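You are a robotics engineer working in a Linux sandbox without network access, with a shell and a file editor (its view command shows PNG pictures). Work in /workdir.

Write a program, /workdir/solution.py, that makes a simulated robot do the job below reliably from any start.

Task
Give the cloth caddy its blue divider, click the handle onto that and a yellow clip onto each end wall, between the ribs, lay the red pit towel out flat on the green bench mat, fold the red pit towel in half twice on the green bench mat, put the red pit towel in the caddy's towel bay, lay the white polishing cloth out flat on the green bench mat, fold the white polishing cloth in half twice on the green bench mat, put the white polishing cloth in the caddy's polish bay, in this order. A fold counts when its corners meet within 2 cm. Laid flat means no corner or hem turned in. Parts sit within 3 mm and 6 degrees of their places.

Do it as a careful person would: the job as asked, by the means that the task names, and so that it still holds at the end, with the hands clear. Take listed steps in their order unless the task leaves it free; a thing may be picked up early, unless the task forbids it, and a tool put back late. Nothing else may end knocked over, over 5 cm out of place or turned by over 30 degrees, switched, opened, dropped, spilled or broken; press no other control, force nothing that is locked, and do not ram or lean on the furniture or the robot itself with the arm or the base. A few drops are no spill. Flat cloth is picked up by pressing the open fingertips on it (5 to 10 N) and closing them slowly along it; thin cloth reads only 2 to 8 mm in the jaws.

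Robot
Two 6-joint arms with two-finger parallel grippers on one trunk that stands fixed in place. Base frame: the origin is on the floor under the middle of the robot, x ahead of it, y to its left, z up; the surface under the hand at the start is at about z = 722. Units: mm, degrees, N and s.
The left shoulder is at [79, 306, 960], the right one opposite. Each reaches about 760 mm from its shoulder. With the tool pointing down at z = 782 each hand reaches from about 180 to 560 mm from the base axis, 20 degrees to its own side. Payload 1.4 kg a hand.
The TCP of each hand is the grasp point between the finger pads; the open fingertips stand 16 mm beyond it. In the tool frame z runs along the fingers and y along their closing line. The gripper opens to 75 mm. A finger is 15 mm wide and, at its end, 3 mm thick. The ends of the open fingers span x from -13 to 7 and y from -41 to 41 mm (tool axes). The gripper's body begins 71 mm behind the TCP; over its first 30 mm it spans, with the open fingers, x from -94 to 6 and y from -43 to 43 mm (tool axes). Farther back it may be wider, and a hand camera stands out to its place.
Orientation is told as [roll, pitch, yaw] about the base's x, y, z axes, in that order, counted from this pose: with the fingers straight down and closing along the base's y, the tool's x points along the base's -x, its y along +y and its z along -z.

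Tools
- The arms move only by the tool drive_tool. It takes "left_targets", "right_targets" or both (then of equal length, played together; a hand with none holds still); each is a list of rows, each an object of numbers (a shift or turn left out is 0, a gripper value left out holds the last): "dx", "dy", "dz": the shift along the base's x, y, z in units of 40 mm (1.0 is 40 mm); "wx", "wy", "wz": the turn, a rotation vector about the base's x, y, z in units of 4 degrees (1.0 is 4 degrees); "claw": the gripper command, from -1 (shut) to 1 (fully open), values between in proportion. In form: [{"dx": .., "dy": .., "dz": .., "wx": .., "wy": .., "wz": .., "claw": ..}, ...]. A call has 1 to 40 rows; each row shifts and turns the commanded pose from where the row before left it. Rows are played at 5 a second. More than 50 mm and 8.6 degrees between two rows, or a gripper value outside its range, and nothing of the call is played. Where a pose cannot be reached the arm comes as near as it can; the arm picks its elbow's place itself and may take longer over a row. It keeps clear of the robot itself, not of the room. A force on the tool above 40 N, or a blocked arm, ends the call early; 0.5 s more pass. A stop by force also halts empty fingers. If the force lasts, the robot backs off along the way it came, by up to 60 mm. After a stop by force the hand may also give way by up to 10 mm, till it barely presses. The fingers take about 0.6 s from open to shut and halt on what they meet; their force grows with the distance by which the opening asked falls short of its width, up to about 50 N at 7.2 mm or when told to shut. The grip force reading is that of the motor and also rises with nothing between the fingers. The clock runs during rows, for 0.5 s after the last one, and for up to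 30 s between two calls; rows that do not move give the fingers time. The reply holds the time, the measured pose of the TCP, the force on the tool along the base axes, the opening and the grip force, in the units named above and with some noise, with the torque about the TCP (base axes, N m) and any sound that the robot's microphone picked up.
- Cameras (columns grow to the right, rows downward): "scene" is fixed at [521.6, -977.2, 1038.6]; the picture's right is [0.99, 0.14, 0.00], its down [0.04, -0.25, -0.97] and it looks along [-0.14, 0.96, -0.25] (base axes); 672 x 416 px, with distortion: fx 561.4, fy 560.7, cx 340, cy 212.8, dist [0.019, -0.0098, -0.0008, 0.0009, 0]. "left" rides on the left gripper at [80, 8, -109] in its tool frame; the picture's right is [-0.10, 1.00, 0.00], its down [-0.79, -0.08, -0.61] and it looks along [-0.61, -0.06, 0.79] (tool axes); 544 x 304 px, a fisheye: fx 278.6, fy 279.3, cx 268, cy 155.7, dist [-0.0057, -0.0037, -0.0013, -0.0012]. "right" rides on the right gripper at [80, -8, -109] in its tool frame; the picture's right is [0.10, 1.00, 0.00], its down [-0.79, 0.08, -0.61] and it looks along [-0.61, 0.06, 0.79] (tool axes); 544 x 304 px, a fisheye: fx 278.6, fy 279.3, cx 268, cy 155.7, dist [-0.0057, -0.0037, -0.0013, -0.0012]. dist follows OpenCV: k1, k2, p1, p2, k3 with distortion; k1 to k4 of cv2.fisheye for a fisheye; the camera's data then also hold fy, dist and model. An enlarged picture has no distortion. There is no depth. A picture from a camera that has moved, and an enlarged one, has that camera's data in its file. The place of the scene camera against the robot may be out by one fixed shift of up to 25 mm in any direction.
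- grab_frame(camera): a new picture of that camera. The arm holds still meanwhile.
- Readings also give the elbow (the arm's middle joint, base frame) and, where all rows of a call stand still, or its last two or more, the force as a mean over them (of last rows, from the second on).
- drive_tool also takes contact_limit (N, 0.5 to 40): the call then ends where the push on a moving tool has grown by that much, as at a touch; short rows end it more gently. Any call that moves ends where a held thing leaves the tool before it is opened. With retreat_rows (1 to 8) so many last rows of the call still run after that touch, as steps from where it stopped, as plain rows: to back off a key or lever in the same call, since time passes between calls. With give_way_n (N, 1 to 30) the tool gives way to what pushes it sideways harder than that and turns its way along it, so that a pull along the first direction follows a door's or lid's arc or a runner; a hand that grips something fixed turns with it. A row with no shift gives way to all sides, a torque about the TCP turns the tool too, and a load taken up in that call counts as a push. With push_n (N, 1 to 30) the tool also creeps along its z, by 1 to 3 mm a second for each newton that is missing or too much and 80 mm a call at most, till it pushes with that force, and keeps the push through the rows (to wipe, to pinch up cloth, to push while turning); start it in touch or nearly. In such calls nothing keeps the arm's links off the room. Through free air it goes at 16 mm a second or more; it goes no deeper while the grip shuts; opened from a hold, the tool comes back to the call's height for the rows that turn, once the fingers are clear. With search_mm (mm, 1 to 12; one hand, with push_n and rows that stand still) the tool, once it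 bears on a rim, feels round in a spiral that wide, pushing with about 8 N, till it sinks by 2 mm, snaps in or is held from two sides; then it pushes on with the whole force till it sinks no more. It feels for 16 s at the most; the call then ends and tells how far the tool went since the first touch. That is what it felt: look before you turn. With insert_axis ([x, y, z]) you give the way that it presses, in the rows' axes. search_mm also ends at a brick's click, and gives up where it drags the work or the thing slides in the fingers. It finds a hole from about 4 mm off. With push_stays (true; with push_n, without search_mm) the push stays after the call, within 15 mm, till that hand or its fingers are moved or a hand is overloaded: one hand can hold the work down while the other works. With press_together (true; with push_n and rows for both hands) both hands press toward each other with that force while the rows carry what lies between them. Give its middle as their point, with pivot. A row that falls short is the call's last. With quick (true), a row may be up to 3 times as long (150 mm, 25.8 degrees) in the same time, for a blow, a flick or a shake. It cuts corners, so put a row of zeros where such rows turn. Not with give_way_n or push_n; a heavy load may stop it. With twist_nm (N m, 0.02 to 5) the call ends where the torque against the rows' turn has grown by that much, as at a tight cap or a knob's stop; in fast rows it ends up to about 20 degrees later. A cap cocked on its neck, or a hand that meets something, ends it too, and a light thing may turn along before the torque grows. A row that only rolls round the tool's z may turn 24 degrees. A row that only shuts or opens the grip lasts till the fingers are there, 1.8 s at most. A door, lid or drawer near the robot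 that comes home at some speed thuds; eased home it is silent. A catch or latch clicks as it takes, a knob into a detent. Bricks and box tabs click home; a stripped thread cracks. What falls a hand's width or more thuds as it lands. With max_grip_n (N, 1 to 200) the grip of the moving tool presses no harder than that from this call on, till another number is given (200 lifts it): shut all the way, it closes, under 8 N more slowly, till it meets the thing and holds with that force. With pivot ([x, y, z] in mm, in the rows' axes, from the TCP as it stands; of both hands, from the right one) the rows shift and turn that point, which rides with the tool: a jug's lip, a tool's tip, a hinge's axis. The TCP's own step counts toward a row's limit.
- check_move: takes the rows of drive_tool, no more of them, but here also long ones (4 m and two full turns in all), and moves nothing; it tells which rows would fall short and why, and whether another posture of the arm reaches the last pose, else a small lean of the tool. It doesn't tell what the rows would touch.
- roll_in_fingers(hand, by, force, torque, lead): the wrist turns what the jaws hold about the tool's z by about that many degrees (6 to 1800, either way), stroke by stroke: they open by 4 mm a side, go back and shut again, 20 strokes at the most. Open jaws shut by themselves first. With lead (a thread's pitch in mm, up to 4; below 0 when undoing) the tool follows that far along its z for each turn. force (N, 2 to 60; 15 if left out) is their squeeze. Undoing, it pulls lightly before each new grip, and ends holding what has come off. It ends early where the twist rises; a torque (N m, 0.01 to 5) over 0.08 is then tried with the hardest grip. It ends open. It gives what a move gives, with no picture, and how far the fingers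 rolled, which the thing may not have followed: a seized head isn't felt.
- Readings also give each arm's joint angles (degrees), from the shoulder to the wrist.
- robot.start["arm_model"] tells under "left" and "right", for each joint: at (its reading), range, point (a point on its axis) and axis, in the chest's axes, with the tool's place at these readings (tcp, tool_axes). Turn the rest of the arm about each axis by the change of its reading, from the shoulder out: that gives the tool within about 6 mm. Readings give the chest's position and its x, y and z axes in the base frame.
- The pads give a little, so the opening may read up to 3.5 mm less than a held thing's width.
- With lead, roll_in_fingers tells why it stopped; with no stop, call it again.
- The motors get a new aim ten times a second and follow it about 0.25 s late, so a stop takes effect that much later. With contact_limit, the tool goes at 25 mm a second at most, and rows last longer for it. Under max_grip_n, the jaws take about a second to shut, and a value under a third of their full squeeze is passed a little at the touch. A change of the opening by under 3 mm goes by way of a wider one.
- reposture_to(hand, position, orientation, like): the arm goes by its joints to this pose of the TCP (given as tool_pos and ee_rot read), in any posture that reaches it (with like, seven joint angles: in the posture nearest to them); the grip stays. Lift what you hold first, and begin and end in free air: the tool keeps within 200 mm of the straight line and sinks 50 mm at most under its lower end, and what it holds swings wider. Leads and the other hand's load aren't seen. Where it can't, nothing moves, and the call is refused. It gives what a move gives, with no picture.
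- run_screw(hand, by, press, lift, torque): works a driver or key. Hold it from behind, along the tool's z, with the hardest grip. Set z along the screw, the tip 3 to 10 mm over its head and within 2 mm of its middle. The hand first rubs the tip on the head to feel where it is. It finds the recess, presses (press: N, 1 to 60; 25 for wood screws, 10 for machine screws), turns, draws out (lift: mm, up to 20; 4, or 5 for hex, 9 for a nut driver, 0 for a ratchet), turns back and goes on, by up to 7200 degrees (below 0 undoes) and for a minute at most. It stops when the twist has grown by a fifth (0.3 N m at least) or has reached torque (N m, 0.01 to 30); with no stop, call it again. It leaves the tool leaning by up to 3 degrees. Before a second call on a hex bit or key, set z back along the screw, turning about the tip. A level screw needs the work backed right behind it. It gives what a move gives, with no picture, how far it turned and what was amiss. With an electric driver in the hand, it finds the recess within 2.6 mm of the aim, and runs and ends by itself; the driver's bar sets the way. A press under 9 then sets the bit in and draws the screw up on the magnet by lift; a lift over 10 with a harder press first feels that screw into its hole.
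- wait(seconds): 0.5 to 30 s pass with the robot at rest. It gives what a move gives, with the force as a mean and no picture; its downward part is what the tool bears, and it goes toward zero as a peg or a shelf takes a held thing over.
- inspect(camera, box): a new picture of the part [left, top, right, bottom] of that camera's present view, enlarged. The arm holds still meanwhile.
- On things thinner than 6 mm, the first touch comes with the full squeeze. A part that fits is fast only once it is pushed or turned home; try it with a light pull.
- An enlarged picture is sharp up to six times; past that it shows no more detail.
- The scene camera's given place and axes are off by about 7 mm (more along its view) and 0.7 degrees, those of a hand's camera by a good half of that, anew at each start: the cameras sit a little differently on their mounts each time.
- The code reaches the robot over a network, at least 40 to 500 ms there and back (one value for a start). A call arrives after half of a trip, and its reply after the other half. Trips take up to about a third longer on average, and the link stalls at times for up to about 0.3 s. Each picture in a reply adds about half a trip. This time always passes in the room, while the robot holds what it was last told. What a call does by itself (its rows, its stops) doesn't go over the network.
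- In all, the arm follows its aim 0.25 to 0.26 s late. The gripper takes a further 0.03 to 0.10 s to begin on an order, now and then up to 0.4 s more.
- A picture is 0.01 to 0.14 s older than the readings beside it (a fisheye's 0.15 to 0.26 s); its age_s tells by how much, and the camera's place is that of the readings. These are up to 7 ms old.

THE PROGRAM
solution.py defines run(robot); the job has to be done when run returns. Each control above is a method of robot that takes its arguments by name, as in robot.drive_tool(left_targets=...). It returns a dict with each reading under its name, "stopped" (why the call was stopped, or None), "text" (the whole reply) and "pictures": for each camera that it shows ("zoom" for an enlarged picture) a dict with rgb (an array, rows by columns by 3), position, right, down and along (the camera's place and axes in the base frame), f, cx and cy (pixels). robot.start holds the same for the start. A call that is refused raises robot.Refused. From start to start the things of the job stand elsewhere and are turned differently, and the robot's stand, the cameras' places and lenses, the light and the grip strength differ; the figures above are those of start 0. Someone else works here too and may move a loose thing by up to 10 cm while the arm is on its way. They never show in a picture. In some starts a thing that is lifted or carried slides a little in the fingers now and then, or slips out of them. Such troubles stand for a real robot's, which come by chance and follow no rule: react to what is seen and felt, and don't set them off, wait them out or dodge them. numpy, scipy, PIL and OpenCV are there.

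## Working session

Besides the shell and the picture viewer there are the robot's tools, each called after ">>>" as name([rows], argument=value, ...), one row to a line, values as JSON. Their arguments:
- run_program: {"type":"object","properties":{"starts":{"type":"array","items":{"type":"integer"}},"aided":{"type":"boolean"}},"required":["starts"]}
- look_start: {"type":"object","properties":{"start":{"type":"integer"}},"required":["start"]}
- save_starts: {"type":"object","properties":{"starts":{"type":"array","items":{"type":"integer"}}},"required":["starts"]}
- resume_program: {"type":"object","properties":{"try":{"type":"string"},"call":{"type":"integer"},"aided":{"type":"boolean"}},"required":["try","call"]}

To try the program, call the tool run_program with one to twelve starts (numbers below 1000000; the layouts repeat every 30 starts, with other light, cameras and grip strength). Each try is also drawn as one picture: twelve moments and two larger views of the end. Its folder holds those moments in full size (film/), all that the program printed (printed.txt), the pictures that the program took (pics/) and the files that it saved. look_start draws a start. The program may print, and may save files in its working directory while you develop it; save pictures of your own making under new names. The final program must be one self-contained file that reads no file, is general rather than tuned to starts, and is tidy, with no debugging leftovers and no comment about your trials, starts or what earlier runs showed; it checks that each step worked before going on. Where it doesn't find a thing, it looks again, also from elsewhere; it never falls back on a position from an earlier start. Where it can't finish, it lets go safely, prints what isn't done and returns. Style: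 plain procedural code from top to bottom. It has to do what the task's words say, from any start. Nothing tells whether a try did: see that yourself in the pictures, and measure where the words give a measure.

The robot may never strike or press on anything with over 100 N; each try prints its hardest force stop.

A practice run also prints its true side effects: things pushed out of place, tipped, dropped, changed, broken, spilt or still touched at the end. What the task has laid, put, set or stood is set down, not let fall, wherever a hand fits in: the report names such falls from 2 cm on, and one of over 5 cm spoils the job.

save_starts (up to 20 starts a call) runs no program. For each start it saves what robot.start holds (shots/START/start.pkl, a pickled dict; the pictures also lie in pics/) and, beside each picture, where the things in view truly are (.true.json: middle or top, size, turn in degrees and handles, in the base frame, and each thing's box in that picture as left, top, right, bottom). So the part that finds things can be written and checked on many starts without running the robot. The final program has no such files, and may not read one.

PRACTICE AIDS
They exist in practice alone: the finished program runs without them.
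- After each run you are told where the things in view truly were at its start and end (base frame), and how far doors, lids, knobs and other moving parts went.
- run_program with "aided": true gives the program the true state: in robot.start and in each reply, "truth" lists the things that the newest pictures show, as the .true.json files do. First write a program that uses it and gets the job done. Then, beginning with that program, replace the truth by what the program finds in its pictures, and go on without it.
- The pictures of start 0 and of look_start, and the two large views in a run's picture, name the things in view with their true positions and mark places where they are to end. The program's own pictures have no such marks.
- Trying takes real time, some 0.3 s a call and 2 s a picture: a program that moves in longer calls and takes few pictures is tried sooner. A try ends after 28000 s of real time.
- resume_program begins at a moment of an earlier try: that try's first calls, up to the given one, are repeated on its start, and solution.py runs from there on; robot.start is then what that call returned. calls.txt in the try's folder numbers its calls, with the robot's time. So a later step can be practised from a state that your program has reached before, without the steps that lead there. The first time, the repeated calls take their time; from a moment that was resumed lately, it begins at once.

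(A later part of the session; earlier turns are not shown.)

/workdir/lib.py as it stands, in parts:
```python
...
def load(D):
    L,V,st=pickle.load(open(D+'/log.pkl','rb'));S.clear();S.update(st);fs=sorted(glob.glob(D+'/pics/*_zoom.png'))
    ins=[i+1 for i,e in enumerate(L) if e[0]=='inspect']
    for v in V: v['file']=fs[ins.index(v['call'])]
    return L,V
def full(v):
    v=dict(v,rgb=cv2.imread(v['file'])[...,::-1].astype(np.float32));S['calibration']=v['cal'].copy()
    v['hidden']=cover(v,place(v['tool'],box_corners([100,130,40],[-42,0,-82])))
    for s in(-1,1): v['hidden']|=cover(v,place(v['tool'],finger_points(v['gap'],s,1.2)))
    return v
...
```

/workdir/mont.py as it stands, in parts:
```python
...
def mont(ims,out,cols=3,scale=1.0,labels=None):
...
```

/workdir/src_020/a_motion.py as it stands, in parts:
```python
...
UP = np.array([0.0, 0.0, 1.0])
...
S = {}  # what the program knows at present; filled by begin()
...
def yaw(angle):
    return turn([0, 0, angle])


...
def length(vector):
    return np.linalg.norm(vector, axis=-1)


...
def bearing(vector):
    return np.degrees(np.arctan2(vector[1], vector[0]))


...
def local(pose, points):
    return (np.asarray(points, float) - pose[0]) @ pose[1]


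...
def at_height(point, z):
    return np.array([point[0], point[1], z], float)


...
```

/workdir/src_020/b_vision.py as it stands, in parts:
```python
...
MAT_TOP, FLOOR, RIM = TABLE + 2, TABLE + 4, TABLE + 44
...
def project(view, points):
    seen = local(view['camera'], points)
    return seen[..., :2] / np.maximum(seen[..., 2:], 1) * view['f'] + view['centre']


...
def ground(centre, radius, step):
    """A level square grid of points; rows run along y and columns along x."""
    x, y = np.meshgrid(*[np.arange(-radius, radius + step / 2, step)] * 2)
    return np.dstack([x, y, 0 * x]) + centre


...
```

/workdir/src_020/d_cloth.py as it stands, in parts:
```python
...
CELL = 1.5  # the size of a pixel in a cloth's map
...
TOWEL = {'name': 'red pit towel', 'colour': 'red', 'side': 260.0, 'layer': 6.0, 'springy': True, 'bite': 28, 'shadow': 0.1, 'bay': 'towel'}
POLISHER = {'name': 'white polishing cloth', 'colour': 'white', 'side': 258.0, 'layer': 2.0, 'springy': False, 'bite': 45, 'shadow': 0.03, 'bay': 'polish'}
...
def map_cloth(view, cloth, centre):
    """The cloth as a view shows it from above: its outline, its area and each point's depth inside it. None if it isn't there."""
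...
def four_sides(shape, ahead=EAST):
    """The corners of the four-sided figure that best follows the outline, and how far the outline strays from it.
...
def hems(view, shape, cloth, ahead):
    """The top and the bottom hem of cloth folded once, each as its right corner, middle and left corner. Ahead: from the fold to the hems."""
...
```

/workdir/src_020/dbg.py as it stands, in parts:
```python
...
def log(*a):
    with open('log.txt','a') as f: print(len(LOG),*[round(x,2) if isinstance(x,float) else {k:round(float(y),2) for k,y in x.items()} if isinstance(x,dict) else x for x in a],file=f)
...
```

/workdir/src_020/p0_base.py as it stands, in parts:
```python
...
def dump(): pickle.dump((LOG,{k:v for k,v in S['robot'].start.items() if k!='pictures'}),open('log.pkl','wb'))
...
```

```bash
cd /workdir; cat src/b_*.py
```

```text
# ---------------------------------------------------------------- pictures

WIDE, AHEAD, BELOW, FINGERS = [60, 0, 484, 200], [90, 0, 454, 200], [90, 0, 454, 60], [170, 60, 370, 260]
MAT_TOP, FLOOR, RIM = TABLE + 2, TABLE + 4, TABLE + 44
MAT, CADDY, LABEL = np.array([320.0, 330.0, 2.0]), np.array([358.0, 178.0, 43.6]), np.array([42.0, 120.0, 0.0])


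def finger_points(gap, side, margin=0.0):
    """Points on one finger, in the tool frame."""
    points = []
    for z in np.r_[16 + margin, 12:-36:-4, -45, -57, -66]:
        thickness = np.interp(-z, [-16, 13, 57], [3, 6, 24])
        for x in np.linspace(7 + margin, -6 - margin - (16 - z), 6):
            points += [[x, side * (gap / 2 + y), z] for y in (-margin, thickness / 2, thickness + margin)]
    return np.array(points)


def box_corners(size, centre=(0, 0, 0)):
    return np.array([[x, y, z] for x in (-0.5, 0.5) for y in (-0.5, 0.5) for z in (-0.5, 0.5)]) * size + centre


def project(view, points):
    seen = local(view['camera'], points)
    return seen[..., :2] / np.maximum(seen[..., 2:], 1) * view['f'] + view['centre']


def cover(view, points):
    """The pixels that a convex body covers."""
    mask = np.zeros(view['rgb'].shape[:2], np.uint8)
    cv2.fillConvexPoly(mask, cv2.convexHull(np.clip(project(view, points), -9999, 9999).round().astype(np.int32)), 1)
    return mask > 0


def camera_mount(hand, errors):
    return S['mount'][hand][0] + errors[6:9], turn(errors[9:12]) @ S['mount'][hand][1]


def camera_pose(view, errors):
    return compose(true_pose(view['hand'], view['read'], errors), camera_mount(view['hand'], errors))


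def picture_pose(picture):
    u, _, v = np.linalg.svd(np.column_stack([picture['right'], picture['down'], picture['along']]))
    return np.array(picture['position'], float), u @ v


def look(hand, box=AHEAD):
    """Takes an undistorted picture with a hand's camera."""
    if S['queue'][hand]:
        pause(hand, 1)
    play()
    renew_commands()
    picture = S['robot'].inspect(camera=hand, box=box)['pictures']['zoom']
    view = {'hand': hand, 'rgb': np.asarray(picture['rgb'], np.float32), 'f': picture['f'],
            'centre': np.array([picture['cx'], picture['cy']]) - 0.4,
            'read': compose(picture_pose(picture), invert(S['mount'][hand]))}
    view['camera'] = camera_pose(view, errors_of(hand))
    view['tool'] = true_pose(hand, view['read'], errors_of(hand))
    view['hidden'] = cover(view, place(view['tool'], box_corners([100, 130, 40], [-42, 0, -82])))
    for side in (-1, 1):
        view['hidden'] |= cover(view, place(view['tool'], finger_points(opening(hand), side, 1.2)))
    return view


def blanked(view, boxes):
    """A copy of a view in which what some boxes cover counts as hidden."""
    hidden = view['hidden'].copy()
    for pose, size in boxes:
        corners = place(pose, box_corners(size + 3))
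        if local(view['camera'], corners)[:, 2].min() > 10:
            hidden |= cover(view, corners)
    return dict(view, hidden=hidden)


def paler(hue, among):
    """Above zero where a hue is much weaker than in the pixels that show it clearly."""
    clear = hue[among & (hue > 0.26)]
    return (np.median(clear) if len(clear) > 500 else 0.45) - 0.2 - hue


def tint(view, name):
    """A picture that is above zero on things of one colour, with NaN where the hand is in the way."""
    red, green, blue = view['rgb'].transpose(2, 0, 1)
    light = (red + green + blue) / 3 + 10
    around = cv2.blur(light, (61, 61))
    value = {'green': lambda: np.minimum(green - red - 0.15 * light, green - blue) / around,
             'not green': lambda: np.minimum(0.2 - (green - red) / light, 0.2),
             'grey': lambda: 1.5 * (0.12 * light - green + blue) / around,
             'dark': lambda: 0.6 - 0.8 * light / around,
             'black': lambda: np.log(60 / light),
             'wood': lambda: np.minimum(red - green, green - blue - 0.18 * light) / around,
             'yellow': lambda: np.minimum(np.minimum(green - 0.4 * red - 0.6 * blue - 0.27 * light, 2 * red - 1.7 * green) / light, 0.2),
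             'blue': lambda: np.minimum(np.minimum(green - red - 0.4 * light, 2 * blue - 1.9 * green) / light, 0.25),
             'red': lambda: (red - 1.5 * green + 0.5 * blue - 0.3 * light) / around,
             'white': lambda: np.min([paler((green - red) / light, green > blue), paler((red - blue) / light, green > 0.7 * red), light / 70 - 1], 0)}[name]()
    value[view['hidden']] = np.nan
    return value


def sample(image, pixels):
    pixels = pixels.astype(np.float32)
    return cv2.remap(image, pixels[..., 0], pixels[..., 1], cv2.INTER_LINEAR, borderValue=(np.nan,) * 3)


def ground(centre, radius, step):
    """A level square grid of points; rows run along y and columns along x."""
    x, y = np.meshgrid(*[np.arange(-radius, radius + step / 2, step)] * 2)
    return np.dstack([x, y, 0 * x]) + centre


def find_rectangle(evidence, grid, size, border):
    """The pose of the rectangle that best holds positive evidence with negative evidence around it, and its score."""
    step = grid[0, 1, 0] - grid[0, 0, 0]
    patch = ground(np.zeros(3), step * int((length(size[:2]) / 2 + border) / step + 1), step)
    evidence = np.nan_to_num(evidence).astype(np.float32)
    best = None, -1.0
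    for angle in np.arange(-90, 90, 3 if size[0] > 100 else 6):
        beyond = (np.abs(patch @ yaw(angle))[..., :2] - size[:2] / 2).max(axis=2)
        inside, ring = beyond < 0, (beyond >= 0) & (beyond < border)
        score = cv2.filter2D(evidence, -1, np.float32(0.6 * inside / inside.sum() - 0.4 * ring / ring.sum()), borderType=cv2.BORDER_CONSTANT)
        _, top, _, (column, row) = cv2.minMaxLoc(score)
        if top > best[1]:
            best = (grid[row, column], yaw(angle)), top
    return best


def box_edges(size, centre, margin, spacing, top_only=False):
    """Points along a box's edges: for each its place and the normals of the two faces that meet there."""
    axes, edges = np.eye(3), []
    for along, first, second in ((1, 0, 2), (0, 1, 2)) + (() if top_only else ((2, 0, 1),)):
        half = size[along] / 2 - margin
        for one in (-axes[first], axes[first]):
            for other in ((UP,) if top_only else (-axes[second], axes[second])):
                for offset in np.linspace(-half, half, int(2 * half / spacing) + 1):
                    edges.append([centre + (one + other) * size / 2 + offset * axes[along], one, other])
    return np.array(edges)


def placed_edges(pose, edges):
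    edges = edges @ pose[1].T
    edges[:, 0] += pose[0]
    return edges


def find_edges(view, image, edges, span, outermost=False):
    """Looks across each edge for the steepest outward fall of the image. Gives which were found, where, and the normals."""
    pixels = project(view, edges[:, 0])
    normals = unit(project(view, edges[:, 0] + np.cross(edges[:, 1], edges[:, 2])) - pixels)[:, ::-1] * [1, -1]
    normals *= np.sign(((project(view, edges[:, 0] + edges[:, 1]) - pixels) * normals).sum(1))[:, None]
    offsets = np.arange(-span - 2, span + 2.1, 0.5)
    profile = sample(image, pixels[:, None] + normals[:, None] * offsets[:, None])
    fall = np.nan_to_num(profile[:, :-4] - profile[:, 4:])
    border = np.nancumsum(np.clip(10 * profile, -0.5, 1), axis=1).argmax(1)
    if outermost:
        fall[np.abs(offsets[2:-2] - offsets[border, None]) > 4] = 0
    peak, each = fall[:, 1:-1].argmax(1) + 1, np.arange(len(edges))
    before, top, after = fall[each, peak - 1], fall[each, peak], fall[each, peak + 1]
    offset = offsets[peak + 2] + 0.25 * (before - after) / np.minimum(before - 2 * top + after, -1e-9)
    found = (top > 0.17) & (before > 0) & (after > 0) & (top >= before) & (top >= after)
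    return found, pixels + normals * offset[:, None], normals


def misfit(view, points, pixels, normals):
    """How far points project from pixels along the normals, and the gradient of that by the points' places."""
    seen = local(view['camera'], points)
    slope = np.c_[normals, -(normals * seen[:, :2]).sum(1) / seen[:, 2]] * view['f'] / seen[:, 2:]
    return ((project(view, points) - pixels) * normals).sum(1), slope @ view['camera'][1].T


def by_motion(points, gradient, pivot):
    """The gradient by a shift and a turn of all points about a pivot."""
    return np.c_[gradient, np.radians(np.cross(points - pivot, gradient))]


def weights(residual, scale):
    return 0.2 / (1 + (residual / scale) ** 2) ** 2 / scale ** 2


def narrowing(span):
    return [(width, 0.45 * width - 0.75) for width in (45, 32, 20, 12, 7, 4, 3) if width <= span]


# ---------------------------------------------------------------- the mat, the caddy and the arms' errors

def frame(name, calibration=None):
    """The pose of the mat's or the caddy's middle, at floor level."""
    x, y, angle = (S['calibration'] if calibration is None else calibration)[SLOT[name]]
    return np.array([x, y, 0.0]), yaw(angle)


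def set_frame(name, pose):
    slot = SLOT[name]
    S['calibration'][slot] = pose[0][0], pose[0][1], bearing(pose[1][:, 0])
    S['covariance'][slot, :] = S['covariance'][:, slot] = 0
    S['covariance'][slot, slot] = np.diag([400.0, 400.0, 25.0])


def fitted_parts():
    """The boxes (pose, size) of what has been put on or into the caddy."""
    return [(compose(frame('caddy'), pose), size) for pose, size in S['fitted']]


def loosen(name, distance):
    """Allows for the mat or the caddy having moved by about a distance."""
    S['covariance'][SLOT[name], SLOT[name]] += np.diag([distance, distance, distance / 3]) ** 2


LANDMARKS = [('mat', 'green', box_edges(MAT, (TABLE + 1) * UP, 15, 6, True)),
             ('caddy', 'grey', box_edges(CADDY, (TABLE + CADDY[2] / 2) * UP, 12, 6, True)),
             ('caddy', 'dark', np.vstack([box_edges(LABEL, np.array([x, 0, FLOOR + 0.6]), 3, 3, True) for x in (-69, 109)]))]


def sight_crossing(view, points, z):
    """Where the lines of sight to the points pass a height."""
    sight = view['camera'][0] - points
    return points + sight * (z - points[..., 2:]) / sight[..., 2:]


def over_caddy(view, points, z, margin):
    return (np.abs(local(frame('caddy'), sight_crossing(view, points, z))[..., :2]) < CADDY[:2] / 2 + margin).all(-1)


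def in_sight(view, colour, edges):
    if colour == 'green':
        return ~(over_caddy(view, edges[:, 0], RIM, 6) | over_caddy(view, edges[:, 0], RIM - 20, 6))
    if colour == 'grey':
        return ((view['camera'][0] - edges[:, 0]) * edges[:, 1]).sum(1) < -10
    return over_caddy(view, edges[:, 0], RIM, -9)


def motion_between(first, second):
    return np.r_[second[0] - first[0], turn_vector(second[1] @ first[1].T)]


def view_spread(view):
    """The covariance of the camera's shift and turn that the play in the joints leaves open."""
    hand = view['hand']
    cameras = [compose(forward(hand, inverse(hand, view['read']) + step), S['mount'][hand]) for step in np.eye(7, 6, -1) * RATTLE]
    motions = np.array([motion_between(cameras[0], camera) for camera in cameras[1:]])
    return motions.T @ motions + np.diag([0.3] * 3 + [0.08] * 3) ** 2


def locate(view, span=12, names=('caddy', 'mat'), least=0.5):
    """Fits the calibration to the edges of the mat, the caddy and its labels.

    Tells whether at least a share of the first named one's edges fit; if not, nothing is changed."""
    slot, count = SLOT[view['hand']], len(S['calibration'])
    prior = np.r_[S['calibration'], np.zeros(6)]  # the last six: what this one view is off by besides
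    certainty = np.linalg.inv(block_diag(S['covariance'], view_spread(view)))
    camera = camera_pose(view, prior[slot])
    moves = np.c_[np.zeros((6, count)), np.eye(6)]
    for index, step in enumerate(np.eye(21) * 0.01):
        moves[:, slot.start + index] = motion_between(camera, camera_pose(view, prior[slot] + step)) / 0.01
    held = [(compose(view['tool'], invert(carry['grip'])), carry['size']) for hand, carry in S['held'].items() if hand == view['hand']]
    free = blanked(view, fitted_parts() + held)
    landmarks = [(name, colour, edges, tint(free, colour)) for name, colour, edges in LANDMARKS if name in names]
    state, first_guess = prior.copy(), camera
    view['camera'] = camera
    for width, scale in narrowing(span):
        matches, shown = [], dict.fromkeys(names, 8)
        for name, colour, edges, image in landmarks:
            placed = placed_edges(frame(name, state), edges)
            visible = in_sight(view, colour, placed) & np.isfinite(sample(image, project(view, placed[:, :1]))[:, 0])
            found, pixels, normals = find_edges(view, image, placed, width, colour == 'dark' and width > 4)
            found &= visible
            matches.append((name, edges[found, 0], pixels[found], normals[found]))
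            shown[name] += visible.sum()
        for _ in range(3):
            normal, pull, fitting = certainty.copy(), certainty @ (state - prior), dict.fromkeys(names, 8)
            for name, points, pixels, normals in matches:
                points = place(frame(name, state), points)
                residual, gradient = misfit(view, points, pixels, normals)
                jacobian = -by_motion(points, gradient, view['camera'][0]) @ moves
                jacobian[:, SLOT[name]] = by_motion(points, gradient, frame(name, state)[0])[:, [0, 1, 5]]
                weighted = jacobian.T * weights(residual, scale)
                normal, pull = normal + weighted @ jacobian, pull + weighted @ residual
                fitting[name] += (np.abs(residual) < 1.2).sum()
            state -= np.linalg.solve(normal, pull)
            camera = camera_pose(view, state[slot])
            view['camera'] = camera[0] + state[-6:-3], turn(state[-3:]) @ camera[1]
    fits = fitting[names[0]] >= least * shown[names[0]]
    note('locate', {name: fitting[name] / shown[name] for name in names}, (state - prior)[42:48])
    if fits:
        S['calibration'], S['covariance'] = state[:count], np.linalg.inv(normal)[:count, :count]
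    else:
        view['camera'] = first_guess
    view['tool'] = compose(view['camera'], invert(camera_mount(view['hand'], errors_of(view['hand']))))
    return fits


def fingertip_pixel(view, near):
    """The topmost point of the dark finger that reaches up to about a pixel, or None."""
    left, top = np.maximum(near.astype(int) - 70, 0)
    window = cv2.GaussianBlur(view['rgb'], (0, 0), 0.8)[top:top + 170, left:left + 140]
    vividness = window.max(2) - window.min(2) + 0.2 * window[..., 1]
    _, labels, stats, _ = cv2.connectedComponentsWithStats(np.uint8(vividness < np.percentile(vividness, [2, 65]).mean()))
    if len(stats) < 2:
        return None
    rows, columns = np.nonzero(labels == 1 + stats[1:, cv2.CC_STAT_AREA].argmax())
    return np.array([left + columns[rows < rows.min() + 4].mean(), top + rows.min() - 0.5]) if rows.min() > 1 else None


def measure_fingertips(hand):
    """Fixes the camera's place on the hand from where the open fingertips show against the mat."""
    for x, y, height in ((-40, 50, 230), (-70, 90, 200), (0, 60, 200)):
        travel(hand, sight_pose(hand, place(frame('mat'), [x, y, MAT_TOP]), height, slant=0.58), 75)
        view, slot = look(hand, FINGERS), SLOT[hand]
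        ends = [[6.6, side * (opening(hand) / 2 + 0.8), 15.7] for side in (-1, 1)]
        shown = np.array([project(dict(view, camera=camera_mount(hand, errors_of(hand) + step)), ends) for step in np.eye(22, 21, -1) * 0.01])
        seen = [fingertip_pixel(view, pixel) for pixel in shown[0]]
        if any(pixel is None for pixel in seen):
            continue
        surprise, jacobian = (seen - shown[0]).ravel(), np.zeros((4, len(S['calibration'])))
        jacobian[:, slot] = (shown[1:] - shown[0]).reshape(21, 4).T / 0.01
        weight = np.linalg.inv(jacobian @ S['covariance'] @ jacobian.T + np.eye(4) * 0.5)
        note('fingertips', surprise, surprise @ weight @ surprise)
        if surprise @ weight @ surprise < 40:
            gain = S['covariance'] @ jacobian.T @ weight
            S['calibration'], S['covariance'] = S['calibration'] + gain @ surprise, S['covariance'] - gain @ jacobian @ S['covariance']
            return
    raise RuntimeError(f'the {hand} fingertips do not show against the mat')


def find_landmark(name, views):
    """Finds the mat or the caddy in views from high above the bench."""
    size, colour = (MAT, 'green') if name == 'mat' else (CADDY, 'grey')
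    grid = ground(np.array([480, 0, TABLE + size[2]]), 520, 5)
    evidence = sum(np.nan_to_num(np.sign(sample(tint(view, colour), project(view, grid)))) for view in views)
    wood = np.any([sample(tint(view, 'wood'), project(view, grid)) > 0 for view in views], axis=0)
    bench = np.zeros(wood.shape, np.uint8)
    if wood.any():
        cv2.fillConvexPoly(bench, cv2.convexHull(cv2.findNonZero(np.uint8(wood))), 1)
    pose, score = find_rectangle(np.sign(evidence) * bench, grid, size, 20)
    if score > 0.5:
        set_frame(name, (pose[0], yaw(wrap(bearing(pose[1][:, 0]), 90 if name == 'mat' else 180))))
    return score > 0.5


def parking(hand):
    return reach(hand, np.array([270.0, 330.0, 930.0] if hand == 'left' else [245.0, -430.0, 950.0]))


def park(hand):
    travel(hand, parking(hand))


def change_to(hand):
    """Takes the other hand out of this one's way."""
    park('left' if hand == 'right' else 'right')
    play()


def sight_pose(hand, point, height, spin=0, least_tilt=0, slant=0.2):
    """A pose whose camera, at a height over a point, sees it at a slant to the fingers' direction (the tips are at 0.58)."""
    poses = []
    for tilt in range(least_tilt, 62, 2):
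        rotation = yaw(outward(hand, point)) @ turn([0, -tilt, 0]) @ yaw(spin) @ DOWN
        sight = rotation @ [-slant, 0, 1]
        poses.append((point + sight * height / min(sight[2], -0.3) - rotation @ S['mount'][hand][0], rotation))
        if reserve(hand, poses[-1]) > 4:
            return poses[-1]
    return max(poses, key=lambda pose: reserve(hand, pose))


def calibrate_on(hand, name, stances, refind):
    """Looks at the mat or the caddy in each stance (height, spin, tilt), until the model fits what the camera sees."""
    fitted = 0
    for stance in stances + [(340, 25, 0), (340, -25, 0)]:
        travel(hand, sight_pose(hand, at_height(frame(name)[0], TABLE), *stance))
        view = look(hand, WIDE)
        if refind and not fitted and not find_landmark(name, [view]):
            continue
        if locate(view, 45, (name,), 0.6):
            fitted += 1
        if fitted == len(stances):
            return
    raise RuntimeError(f'the {name} does not show as expected')


def caddy_in_place(view):
    """Fits the caddy in a view. If it is not about where it was, finds it anew from above and says so."""
    loosen('caddy', 1)
    if locate(view, 12, least=0.7):
        return True
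    loosen('caddy', 4)
    if locate(view, 32, least=0.55) or locate(view, 12, least=0.35):
        return True
    calibrate_on(view['hand'], 'caddy', [(340, 0, 0)], True)
    return False


def survey():
    """Finds the mat and the caddy, and calibrates both arms and cameras on them."""
    views = []
    for x, y, tilt in ((370, 170, 9), (330, 260, 3), (430, 120, 27)):
        plan_together({hand: reach(hand, np.array([x, y * SIDE[hand], 1030.0]), tilt) for hand in SIDE}, claw=75)
        views += [look(hand, WIDE) for hand in SIDE]
        if find_landmark('mat', views) and find_landmark('caddy', views):
            break
    else:
        raise RuntimeError('the mat and the caddy were not both found')
    park('left')
    measure_fingertips('right')
    calibrate_on('right', 'mat', [(340, 0, 0), (340, 70, 0), (340, -70, 0), (200, 0, 36)], True)
    change_to('left')
    measure_fingertips('left')
    calibrate_on('left', 'mat', [(340, 0, 0)], False)
    calibrate_on('left', 'caddy', [(340, 0, 0), (340, -70, 0), (340, 70, 0), (190, 20, 40)], True)
```

```bash
cd /workdir; cat t65.py; echo ------; cat t64.py; echo ------; cat t69.py; cat mont.py; ls runs | cut -c1-3 | uniq -c | tr '\n' ' '; for b in 016 017 018 019 020; do echo $b $(cat runs/${b}_start*/log.txt | grep -c HEMS) $(cat runs/${b}_start*/log.txt | grep -c STACK); done
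```

```text
import re,glob,sys,numpy as np
np.set_printoptions(suppress=True,linewidth=200,precision=0,floatmode='fixed')
for col in ('red','white'):
    E=[]
    for d in sorted(glob.glob(f'runs/{sys.argv[1]}_start*')):
        c=''
        for l in open(d+'/log.txt'):
            if '===== fold ' in l: c=l.split()[3]
            if 'HEMS' in l and c==col:
                x=np.array([[float(y) for y in m.split()] for m in re.findall(r'\[([^]]*)\]',l)]);e=(x[[0,2]]-x[3:5]).ravel();E.append(e)
                if abs(e).max()>7: print(d[14:],l.split()[0],col,'true',x[3:5].ravel(),'err',e)
    print(col,len(E),'median',np.median(E,0).round(1).tolist(),'mad',(1.5*np.median(abs(E-np.median(E,0)),0)).round(1).tolist())
------
from lib import *
import re
def cases(b):
    for d in sorted(glob.glob(f'runs/{b}_start*')):
        L,Vs=load(d)
        for i,v in enumerate(Vs[:-1]):
            if 'cloth' in v and 'cal' in v and 'stack' in Vs[i+1]['who'] and 'look_closer' in Vs[i+1]['who']:
                c=v['cloth'];o=np.array(c['own'])
                if length((o[:,None]-o)*FLAT).max()>50: continue
                j=i+1
                while j+1<len(Vs) and 'look_closer' in Vs[j+1]['who']: j+=1
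                shape=map_cloth(full(v),c,at_height(c['outline'].mean(0),MAT_TOP+1+2*c['layer']))
                yield d[14:]+':%d'%v['call'],full(Vs[j]),shape,c,o[np.argsort(o[:,2])]
if __name__=='__main__':
    ims=[]
    for name,v,shape,c,o in cases('019'):
        cs=four_sides(shape,yaw(16)[:,0])[0];k=length(cs-o.mean(0)).argmin();u=unit(cs[(k+1)%4]-cs[k]);n=np.cross(UP,u)
        org=at_height(cs[k],MAT_TOP+3*c['layer']);a=np.arange(-20,55,1/3)
        g=org+a[None,:,None]*n+a[:,None,None]*u
        px=project(v,g).astype(np.float32);im=cv2.remap(v['rgb'],px[...,0],px[...,1],cv2.INTER_CUBIC)
        l=im[...,0];m=np.median(l[150:,150:]);e=np.clip(160+(np.log(l.clip(1))-np.log(m))*(300 if c['colour']=='red' else 600),0,255).astype(np.uint8);e=cv2.cvtColor(e,8)
        for p,col in zip(o,((255,0,0),(0,255,0),(0,255,255),(0,0,255))):
            q=sight_crossing(v,p,org[2])-org;cv2.circle(e,(int((q@n+20)*3),int((q@u+20)*3)),2,col,-1)
        cv2.putText(e,'%s %s'%(name,c['colour'][0]),(100,215),0,.45,(0,255,255));ims.append(e)
    print(len(ims),v['rgb'].shape,v['f']);ims=ims[:32]
    while len(ims)%8: ims.append(ims[0]*0)
    cv2.imwrite('v/a.png',np.vstack([np.hstack(ims[i:i+8]) for i in range(0,len(ims),8)]))
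------
from lib import *
ims=[];names=[]
for d in sorted(glob.glob(f'runs/{sys.argv[1]}_start*')):
    L,Vs=load(d)
    for i,v in enumerate(Vs):
        if 'oblique' in v and 'cal' in v:
            c=[w for w in Vs[:i] if 'cloth' in w][-1]['cloth'];v=full(v);im=cv2.imread(v['file'])
            for p,col in zip(v['oblique'][c['order']],((255,0,0),(0,255,0),(0,255,255),(255,0,255))): dots(im,v,p,col,2.5)
            u=project(v,at_height((c['outline'].mean(0)*2+v['oblique'].mean(0))/3,735)).astype(int).clip(150,394);im=cv2.copyMakeBorder(im,0,300,0,300,0)
            ims.append(im[u[1]-150:u[1]+150,u[0]-150:u[0]+150]);names.append(d[14:]+':%d'%v['call'])
while len(ims)%6: ims.append(ims[0]*0);names.append('')
mont(ims,'/workdir/v/a.png',6,1,names)
import sys,cv2,numpy as np
def mont(ims,out,cols=3,scale=1.0,labels=None):
    ims=[cv2.imread(i) if isinstance(i,str) else i for i in ims]
    ims=[cv2.resize(i,None,fx=scale,fy=scale,interpolation=cv2.INTER_AREA if scale<1 else cv2.INTER_CUBIC) for i in ims]
    h=max(i.shape[0] for i in ims);w=max(i.shape[1] for i in ims)
    rows=(len(ims)+cols-1)//cols
    M=np.zeros((rows*h,cols*w,3),np.uint8)
    for k,i in enumerate(ims):
        i=i.copy()
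        if labels: cv2.putText(i,str(labels[k]),(4,14),cv2.FONT_HERSHEY_SIMPLEX,0.45,(0,255,255),1)
        M[k//cols*h:k//cols*h+i.shape[0],k%cols*w:k%cols*w+i.shape[1]]=i
    cv2.imwrite(out,M)
if __name__=='__main__':
    mont(sys.argv[4:],sys.argv[1],int(sys.argv[2]),float(sys.argv[3]),[a[-22:] for a in sys.argv[4:]])
      1 003       4 004      10 005      12 006      12 007       8 008      12 009       6 010      12 011      12 012       1 013       1 014      12 015       1 016       1 017      12 018      12 019      12 020 016 0 0
017 0 0
018 79 13
019 46 37
020 68 81cat: 'runs/016_start*/log.txt': No such file or directory
cat: 'runs/016_start*/log.txt': No such file or directory
cat: 'runs/017_start*/log.txt': No such file or directory
cat: 'runs/017_start*/log.txt': No such file or directory
```

```bash
cd /workdir; cat t56.py; echo -----; cat t58.py; python3 t65.py 020; grep -h HEMS runs/018_start*/log.txt | head -3; grep -h HEMS runs/019_start*/log.txt | head -3; grep -h "STACK" runs/019_start*/log.txt | head -3
```

```text
from lib import *
def cases(batches,lo=.4,hi=.62):
    for d in sorted(sum([glob.glob(f'runs/{b}_start*') for b in batches],[])):
        if not os.path.exists(d+'/log.pkl'): continue
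        L,Vs=load(d)
        for v in Vs:
            if 'cloth' not in v or 'cal' not in v: continue
            c=v['cloth'];o=np.array(c['own']);D=length((o[:,None]-o)*FLAT)
            if not lo<c['truth']['lies_open']<hi: continue
            prs=[(0,1),(3,2)] if D[0,1]<D[1,2] else [(1,2),(0,3)]
            if max(D[p] for p in prs)>55 or min(D[0,2],D[1,3])<215: continue
            yield d[5:8]+'_'+d[14:]+':%d'%v['call'],full(v),c,o,prs
if __name__=='__main__':
    ims=[]
    for name,v,c,o,prs in cases(['015']):
        mid=c['outline'].mean(0);ends=np.array([o[list(p)].mean(0) for p in prs]);u=unit((ends[1]-ends[0])*FLAT);n=np.cross(UP,u)
        if n@(mid-ends[0])<0: u,n=-u,-n
        org=at_height(ends.mean(0),MAT_TOP+1.5*c['layer'])
        g=org+np.arange(-150,150,.5)[None,:,None]*u+np.arange(-30,45,.5)[:,None,None]*n
        px=project(v,g).astype(np.float32);im=cv2.remap(v['rgb'],px[...,0],px[...,1],cv2.INTER_CUBIC)
        l=im[...,0];m=np.median(l[120:,100:500]);e=np.clip(128+(np.log(l.clip(1))-np.log(m))*(400 if c['colour']=='red' else 900),0,255).astype(np.uint8);e=cv2.cvtColor(e,8)
        for p in prs:
            for k in p:
                q=o[k]-org;top=o[k,2]>=o[list(p),2].max();cv2.circle(e,(int((q@u+150)*2),int((q@n+30)*2)),2,(0,0,255) if top else (0,255,0),-1)
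        cv2.putText(e,'%s %s %d f%d'%(name,c['colour'],m,v['f']),(200,14),0,.45,(0,255,255));ims.append(e)
    print(len(ims),v['rgb'].shape);ims=ims[:21]
    while len(ims)%3: ims.append(ims[0]*0)
    cv2.imwrite('v/a.png',np.vstack([np.hstack(ims[i:i+3]) for i in range(0,len(ims),3)]))
-----
from t56 import *
import lib
ims=[]
for name,v,c,o,prs in cases(sys.argv[1:]):
    c=dict(c,**(TOWEL if c['colour']=='red' else POLISHER))
    shape=map_cloth(v,c,at_height(c['outline'].mean(0),MAT_TOP+1+c['layer']));ahead=unit((o.mean(0)-shape['middle'])*FLAT)
    w=v.get('close',v)
    top,bot=hems(w,shape,c,ahead);u=unit((top[2]-top[0])*FLAT);n=np.cross(u,UP);s=name+' '+c['colour'][0]
    for k in(0,2):
        p=min(prs,key=lambda p:length(o[list(p)].mean(0)-top[k]));t,b=sorted(p,key=lambda i:-o[i,2])
        s+='  | true %3d,%3d est %3d,%3d'%((o[b]-o[t])@n,(o[b]-o[t])@u,(bot[k]-top[k])@n,(bot[k]-top[k])@u)
    print(s,' mid %.1f'%((bot[1]-top[1])@n))
    org=(top[0]+top[2])/2;g=org+np.arange(-150,150,.5)[None,:,None]*u+np.arange(-45,45,.5)[:,None,None]*-n
    px=project(w,g).astype(np.float32);l=cv2.remap(w['rgb'],px[...,0],px[...,1],cv2.INTER_CUBIC)[...,0];m=np.median(l[150:,100:500])
    e=cv2.cvtColor(np.clip(128+(np.log(l.clip(1))-np.log(m))*(400 if c['colour']=='red' else 900),0,255).astype(np.uint8),8)
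    cs=four_sides(shape,ahead)[0]+c['layer']*UP
    def mark(P,col,r):
        for q in P-org: cv2.circle(e,(int((q@u+150)*2),int((45-q@n)*2)),r,col,-1)
    for a,b in((3,0),(2,3),(0,1)):
        O,T=top_edge(w,shape,c,cs[a],cs[b]);mark(O,(0,255,0),0);mark(T,(0,0,255),1)
    mark(top,(255,0,255),3);mark(bot,(255,255,0),3);cv2.putText(e,name,(200,174),0,.45,(0,255,255));ims.append(e)
ims=ims[:21]
while len(ims)%3: ims.append(ims[0]*0)
cv2.imwrite('v/a.png',np.vstack([np.hstack(ims[i:i+3]) for i in range(0,len(ims),3)]))
150 88 red true [16. 14.  3.  8.] err [  3. -13.   3.  -8.]
150 153 red true [-30.  -5. -20.  -6.] err [11.  5. -2.  5.]
150 162 red true [-29.  -4. -13.  -7.] err [19.  4. -1.  7.]
154 83 red true [-14.  -2. -13.  -3.] err [ 0.  2. 13.  3.]
154 92 red true [ -8.  -1. -14.  -2.] err [-0.  1. 14.  2.]
156 60 red true [-32.  -7. -17.  -5.] err [8. 7. 1. 5.]
156 70 red true [-28.  -6. -14.  -4.] err [27.  6.  3.  4.]
156 81 red true [-25.  -6. -12.  -4.] err [25.  6.  6.  4.]
156 92 red true [-20.  -3. -14.  -2.] err [20.  3.  3.  2.]
156 168 red true [-7. -5.  4. -4.] err [  4.   5. -12.   4.]
157 219 red true [-31.  -8. -23.  -7.] err [3. 8. 1. 7.]
157 237 red true [-12.  -6. -11.  -7.] err [-5.  6. 11.  7.]
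158 61 red true [-34.  -8. -19.  -7.] err [ 8.  8. -1.  7.]
174 77 red true [-33. -10. -19.  -7.] err [ 7. 10.  0.  8.]
174 87 red true [-27.  -6. -15.  -7.] err [5. 7. 1. 7.]
red 47 median [0.9, 0.4, -1.0, 1.0] mad [4.0, 5.2, 3.2, 4.8]
151 217 white true [ -1. -11. -24.   1.] err [ 21.   5.  -6. -14.]
151 237 white true [ 3.  2.  5. -1.] err [ -3. -14.   0. -12.]
156 296 white true [-4.  1. -2. -1.] err [-2. -1. -8.  1.]
157 120 white true [-13.  -5.  -2.  -6.] err [ 2.  0. -8.  1.]
161 108 white true [ 13.  22. -32.  16.] err [  3. -21.  -4. -17.]
167 131 white true [  5.   4. -12.   4.] err [-8. -0.  2. -0.]
167 140 white true [ -5. -15.  20. -19.] err [-2. 13. -0. 14.]
175 121 white true [ 15.  10. -16.  12.] err [ -4. -27.  39. -29.]
175 130 white true [-2. -6. -4.  7.] err [  3.   1.  -2. -12.]
179 128 white true [-10.   2. -28.  10.] err [  5.  -2.  -5. -11.]
white 21 median [0.4, 0.4, 0.5, -2.1] mad [3.9, 3.2, 3.3, 4.6]
120 HEMS est [24.3 -7.5] [28.7 -7.6] [28.7 -7.6] true [23.3 -1.1] [26.9 -1.4]
129 HEMS est [ 7.9 -6.5] [12.4 -6.4] [ 4.0 -6.5] true [ 7.2 -0.5] [3.7 5.6]
138 HEMS est [ 6.7 -6.5] [ 8.0 -6.5] [ 3.6 -6.5] true [6.7 0.4] [3.8 3.4]
184 HEMS est [-6.4 -7.0] [ 0.2 -7.2] [ 6.8 -7.4] true [-11.5  -3.6] [ 9.9 -5.7]
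197 HEMS est [-4.1 -8.9] [ 0.2 -9.0] [ 4.1 -9.1] true [-10.5  -3.5] [ 8.3 -4.0]
210 HEMS est [-2.7 -7.1] [ 0.2 -7.2] [ 5.7 -7.3] true [-9.6 -3.1] [ 8.3 -4.0]
247 STACK fold gap 77 [-38  62] [0 0] [13  4] [ 2 50] z [3 3 3 3] 0.32
229 STACK fold gap 53 [ 10 -26] [0 0] [ 2 19] [-12  23] z [ 1  1 12  6] 0.28
242 STACK jog0 27 gap 60 [ 10 -26] [-10   0] [-14  19] [-25  23] z [1 1 9 9] 0.27
```

```bash
cd /workdir; cat > h1.py <<'E'
from lib import *
import re,itertools
C=[]
for d in sorted(sum([glob.glob(f'runs/{b}_start*') for b in sys.argv[1:]],[])):
    L,Vs=load(d)
    for l in open(d+'/log.txt'):
        if 'HEMS' not in l: continue
        n=int(l.split()[0]);x=np.array([[float(y) for y in m.split()] for m in re.findall(r'\[([^]]*)\]',l)])[-2:]
        i=max(i for i,v in enumerate(Vs) if 'cloth' in v and v['call']<=n);v=Vs[i]
        js=[j for j in range(i+1,len(Vs)) if Vs[j]['call']<=n and Vs[j]['who'].endswith('square_up>look_closer')]
        if not js or 'cal' not in v or 'cal' not in Vs[js[-1]]: continue
        c=dict(v['cloth']);c.update(TOWEL if c['colour']=='red' else POLISHER);o=np.array(c['own'])
        shape=map_cloth(full(v),c,at_height(c['outline'].mean(0),MAT_TOP+1+c['layer']));w=full(Vs[js[-1]])
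        ahead=np.array([np.sign((o.mean(0)-shape['middle'])[0]),0,0]);u=np.cross(UP,ahead);B=np.c_[ahead,u]
        k=np.argsort(o@u);best=min(((p,q) for p in(k[:2],k[1::-1]) for q in(k[2:],k[:1:-1])),key=lambda pq:sum(length((o[p[1]]-o[p[0]])@B-t) for p,t in zip(pq,x)))
        w['rgb']=w['rgb'].astype(np.uint8);shape['view']['rgb']=shape['view']['rgb'].astype(np.uint8);shape['g0']=shape.pop('grid')[220,220];shape.pop('creases');shape['depth']=shape['depth'].astype(np.float16)
        C.append(dict(name=d[6:8]+'_'+d[14:]+':%d'%n,view=w,shape=shape,cloth=c,ahead=ahead,T=o[[best[0][0],best[1][0]]],B=o[[best[0][1],best[1][1]]],cal=v['cal']))
pickle.dump(C,open('/tmp/hems.pkl','wb'));print(len(C))
E
time python3 h1.py 018 019 020
cat > h2.py <<'E'
from lib import *
C=pickle.load(open('/tmp/hems.pkl','rb'))
for col in('red','white'):
  for sg in(1,-1):
    R=[]
    for c in C:
        if c['cloth']['colour']!=col or c['ahead'][0]!=sg: continue
        sh=c['shape'];cs=four_sides(sh,c['ahead'])[0];pose=((cs[1]+cs[2])/2,yaw(bearing(cs[1]-cs[2])-90));b=local(pose,sh['outline']);T=local(pose,c['T']);B=local(pose,c['B'])
        for k,s in((0,-1),(1,1)):
            y=np.percentile(s*b[b[:,0]>90,1],97)*s
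            hem=b[(abs(b[:,1]-y+s*26)<8)&(b[:,0]>70),0];cr=b[(abs(b[:,1]-y+s*26)<12)&(b[:,0]<40),0]
            if not len(hem) or not len(cr): continue
            R.append([np.median(hem)-np.median(cr),B[k,0]-T[k,0],B[k,0]+T[k,0]-2*np.median(cr),np.median(hem)-max(B[k,0],T[k,0])])
    R=np.array(R);print(col,sg,len(R),'sum',np.percentile(R[:,2],[2,10,25,50,75,90,98]),'hem-max',np.percentile(R[:,3],[2,10,25,50,75,90,98]))
E
python3 h2.py
```

```text
193
red 1 96 sum [232.4 241.9 244.0 250.2 252.9 255.7 261.6] hem-max [-5.4 -4.0 -2.3 -0.7  1.2  2.2  3.6]
red -1 94 sum [224.2 240.9 244.6 248.3 251.8 254.7 257.6] hem-max [-2.8 -1.2  0.0  0.8  2.3  4.7  6.2]
white 1 154 sum [213.9 227.1 236.2 245.8 248.3 252.5 254.6] hem-max [-2.2 -0.8  0.4  1.7  2.9  5.1  8.3]
white -1 42 sum [233.8 238.0 242.3 249.6 253.8 258.2 259.9] hem-max [-4.6 -1.8 -1.2 -0.3  1.0  2.1  4.4]
real	0m24.217s
user	0m20.895s
sys	0m3.891s
```

```bash
cd /workdir; cat > h3.py <<'E'
from lib import *
C=pickle.load(open('/tmp/hems.pkl','rb'))
def prep(c):
    S['calibration']=c['cal'];sh=dict(c['shape']);sh['grid']=ground(sh['g0'],330,CELL);return dict(c['view'],rgb=np.float32(c['view']['rgb'])),sh
def pic(c,marks=()):
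    v,sh=prep(c);n=c['ahead'];u=np.cross(UP,n);org=at_height(sh['middle'],MAT_TOP+1.5*c['cloth']['layer']);k=1.5
    g=org+np.arange(-155,155,1/k)[None,:,None]*u+np.arange(-90,100,1/k)[:,None,None]*n
    px=project(v,g).astype(np.float32);l=cv2.remap(v['rgb'],px[...,0],px[...,1],cv2.INTER_CUBIC)[...,0];m=np.median(l[100:180,100:300])
    e=cv2.cvtColor(np.clip(140+(np.log(l.clip(1))-np.log(m))*(300 if c['cloth']['colour']=='red' else 700),0,255).astype(np.uint8),8)
    for P,col,r in((c['T'],(0,0,255),3),(c['B'],(0,255,0),3))+tuple(marks):
        for q in np.reshape(P,(-1,3))-org: cv2.circle(e,(int((q@u+155)*k),int((90+q@n)*k)),r,col,-1)
    cv2.putText(e,c['name'],(170,14),0,.45,(0,255,255));return e
if __name__=='__main__':
    cs=[c for c in C if c['name'].startswith(sys.argv[1]) and c['cloth']['colour'][0]==sys.argv[2]][int(sys.argv[3]):][:20]
    mont([pic(c) for c in cs],'v/a.png',4)
E
python3 h3.py 20 r 0
```

```text
(no output)
```

View /workdir/v/a.png

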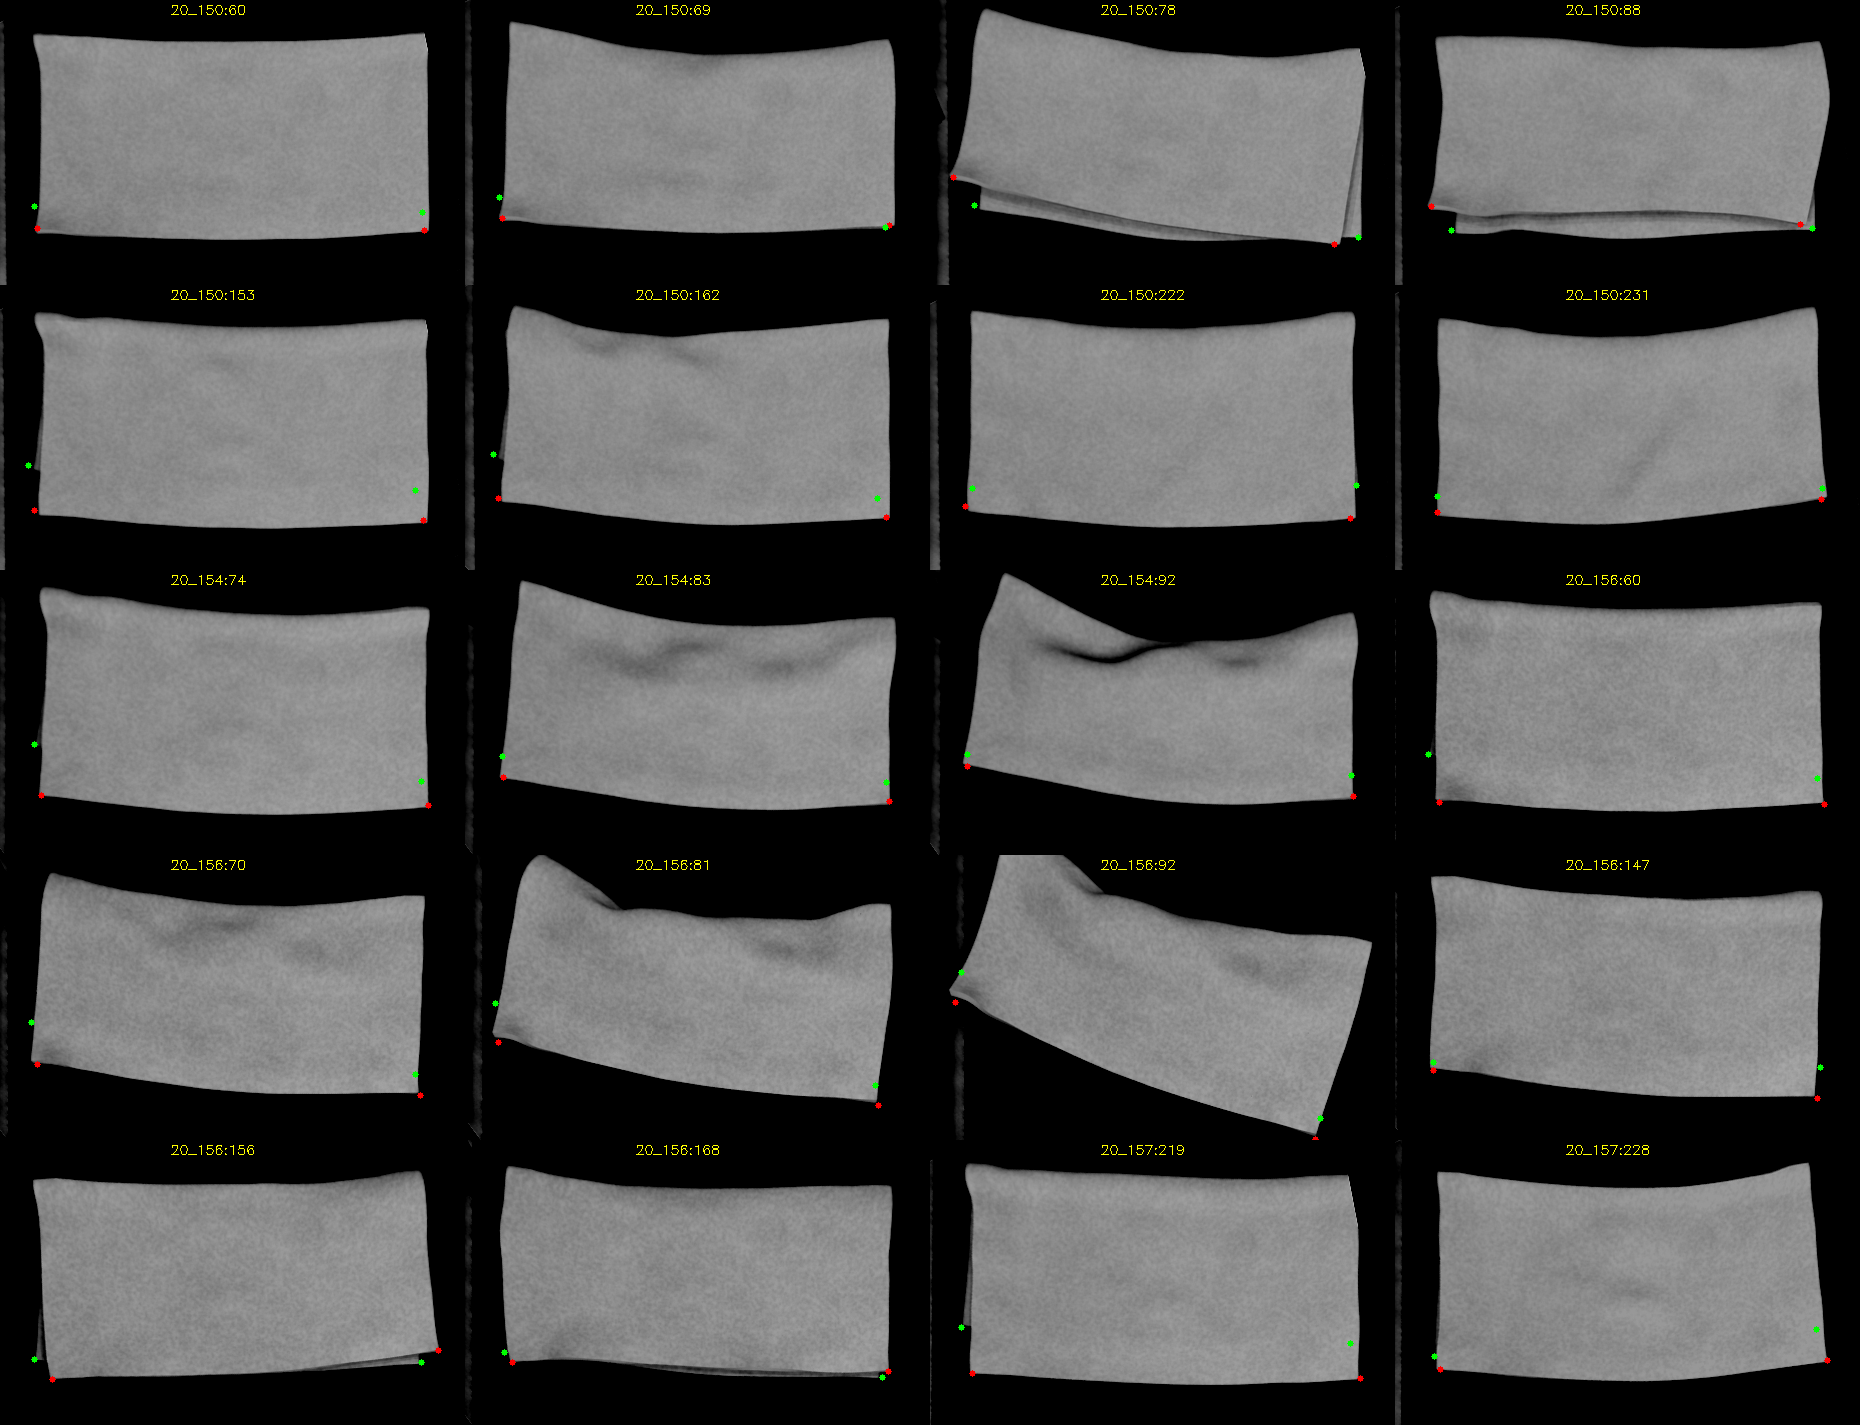

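```bash
cd /workdir; python3 h3.py 20 w 0
```

```text
(no output)
```

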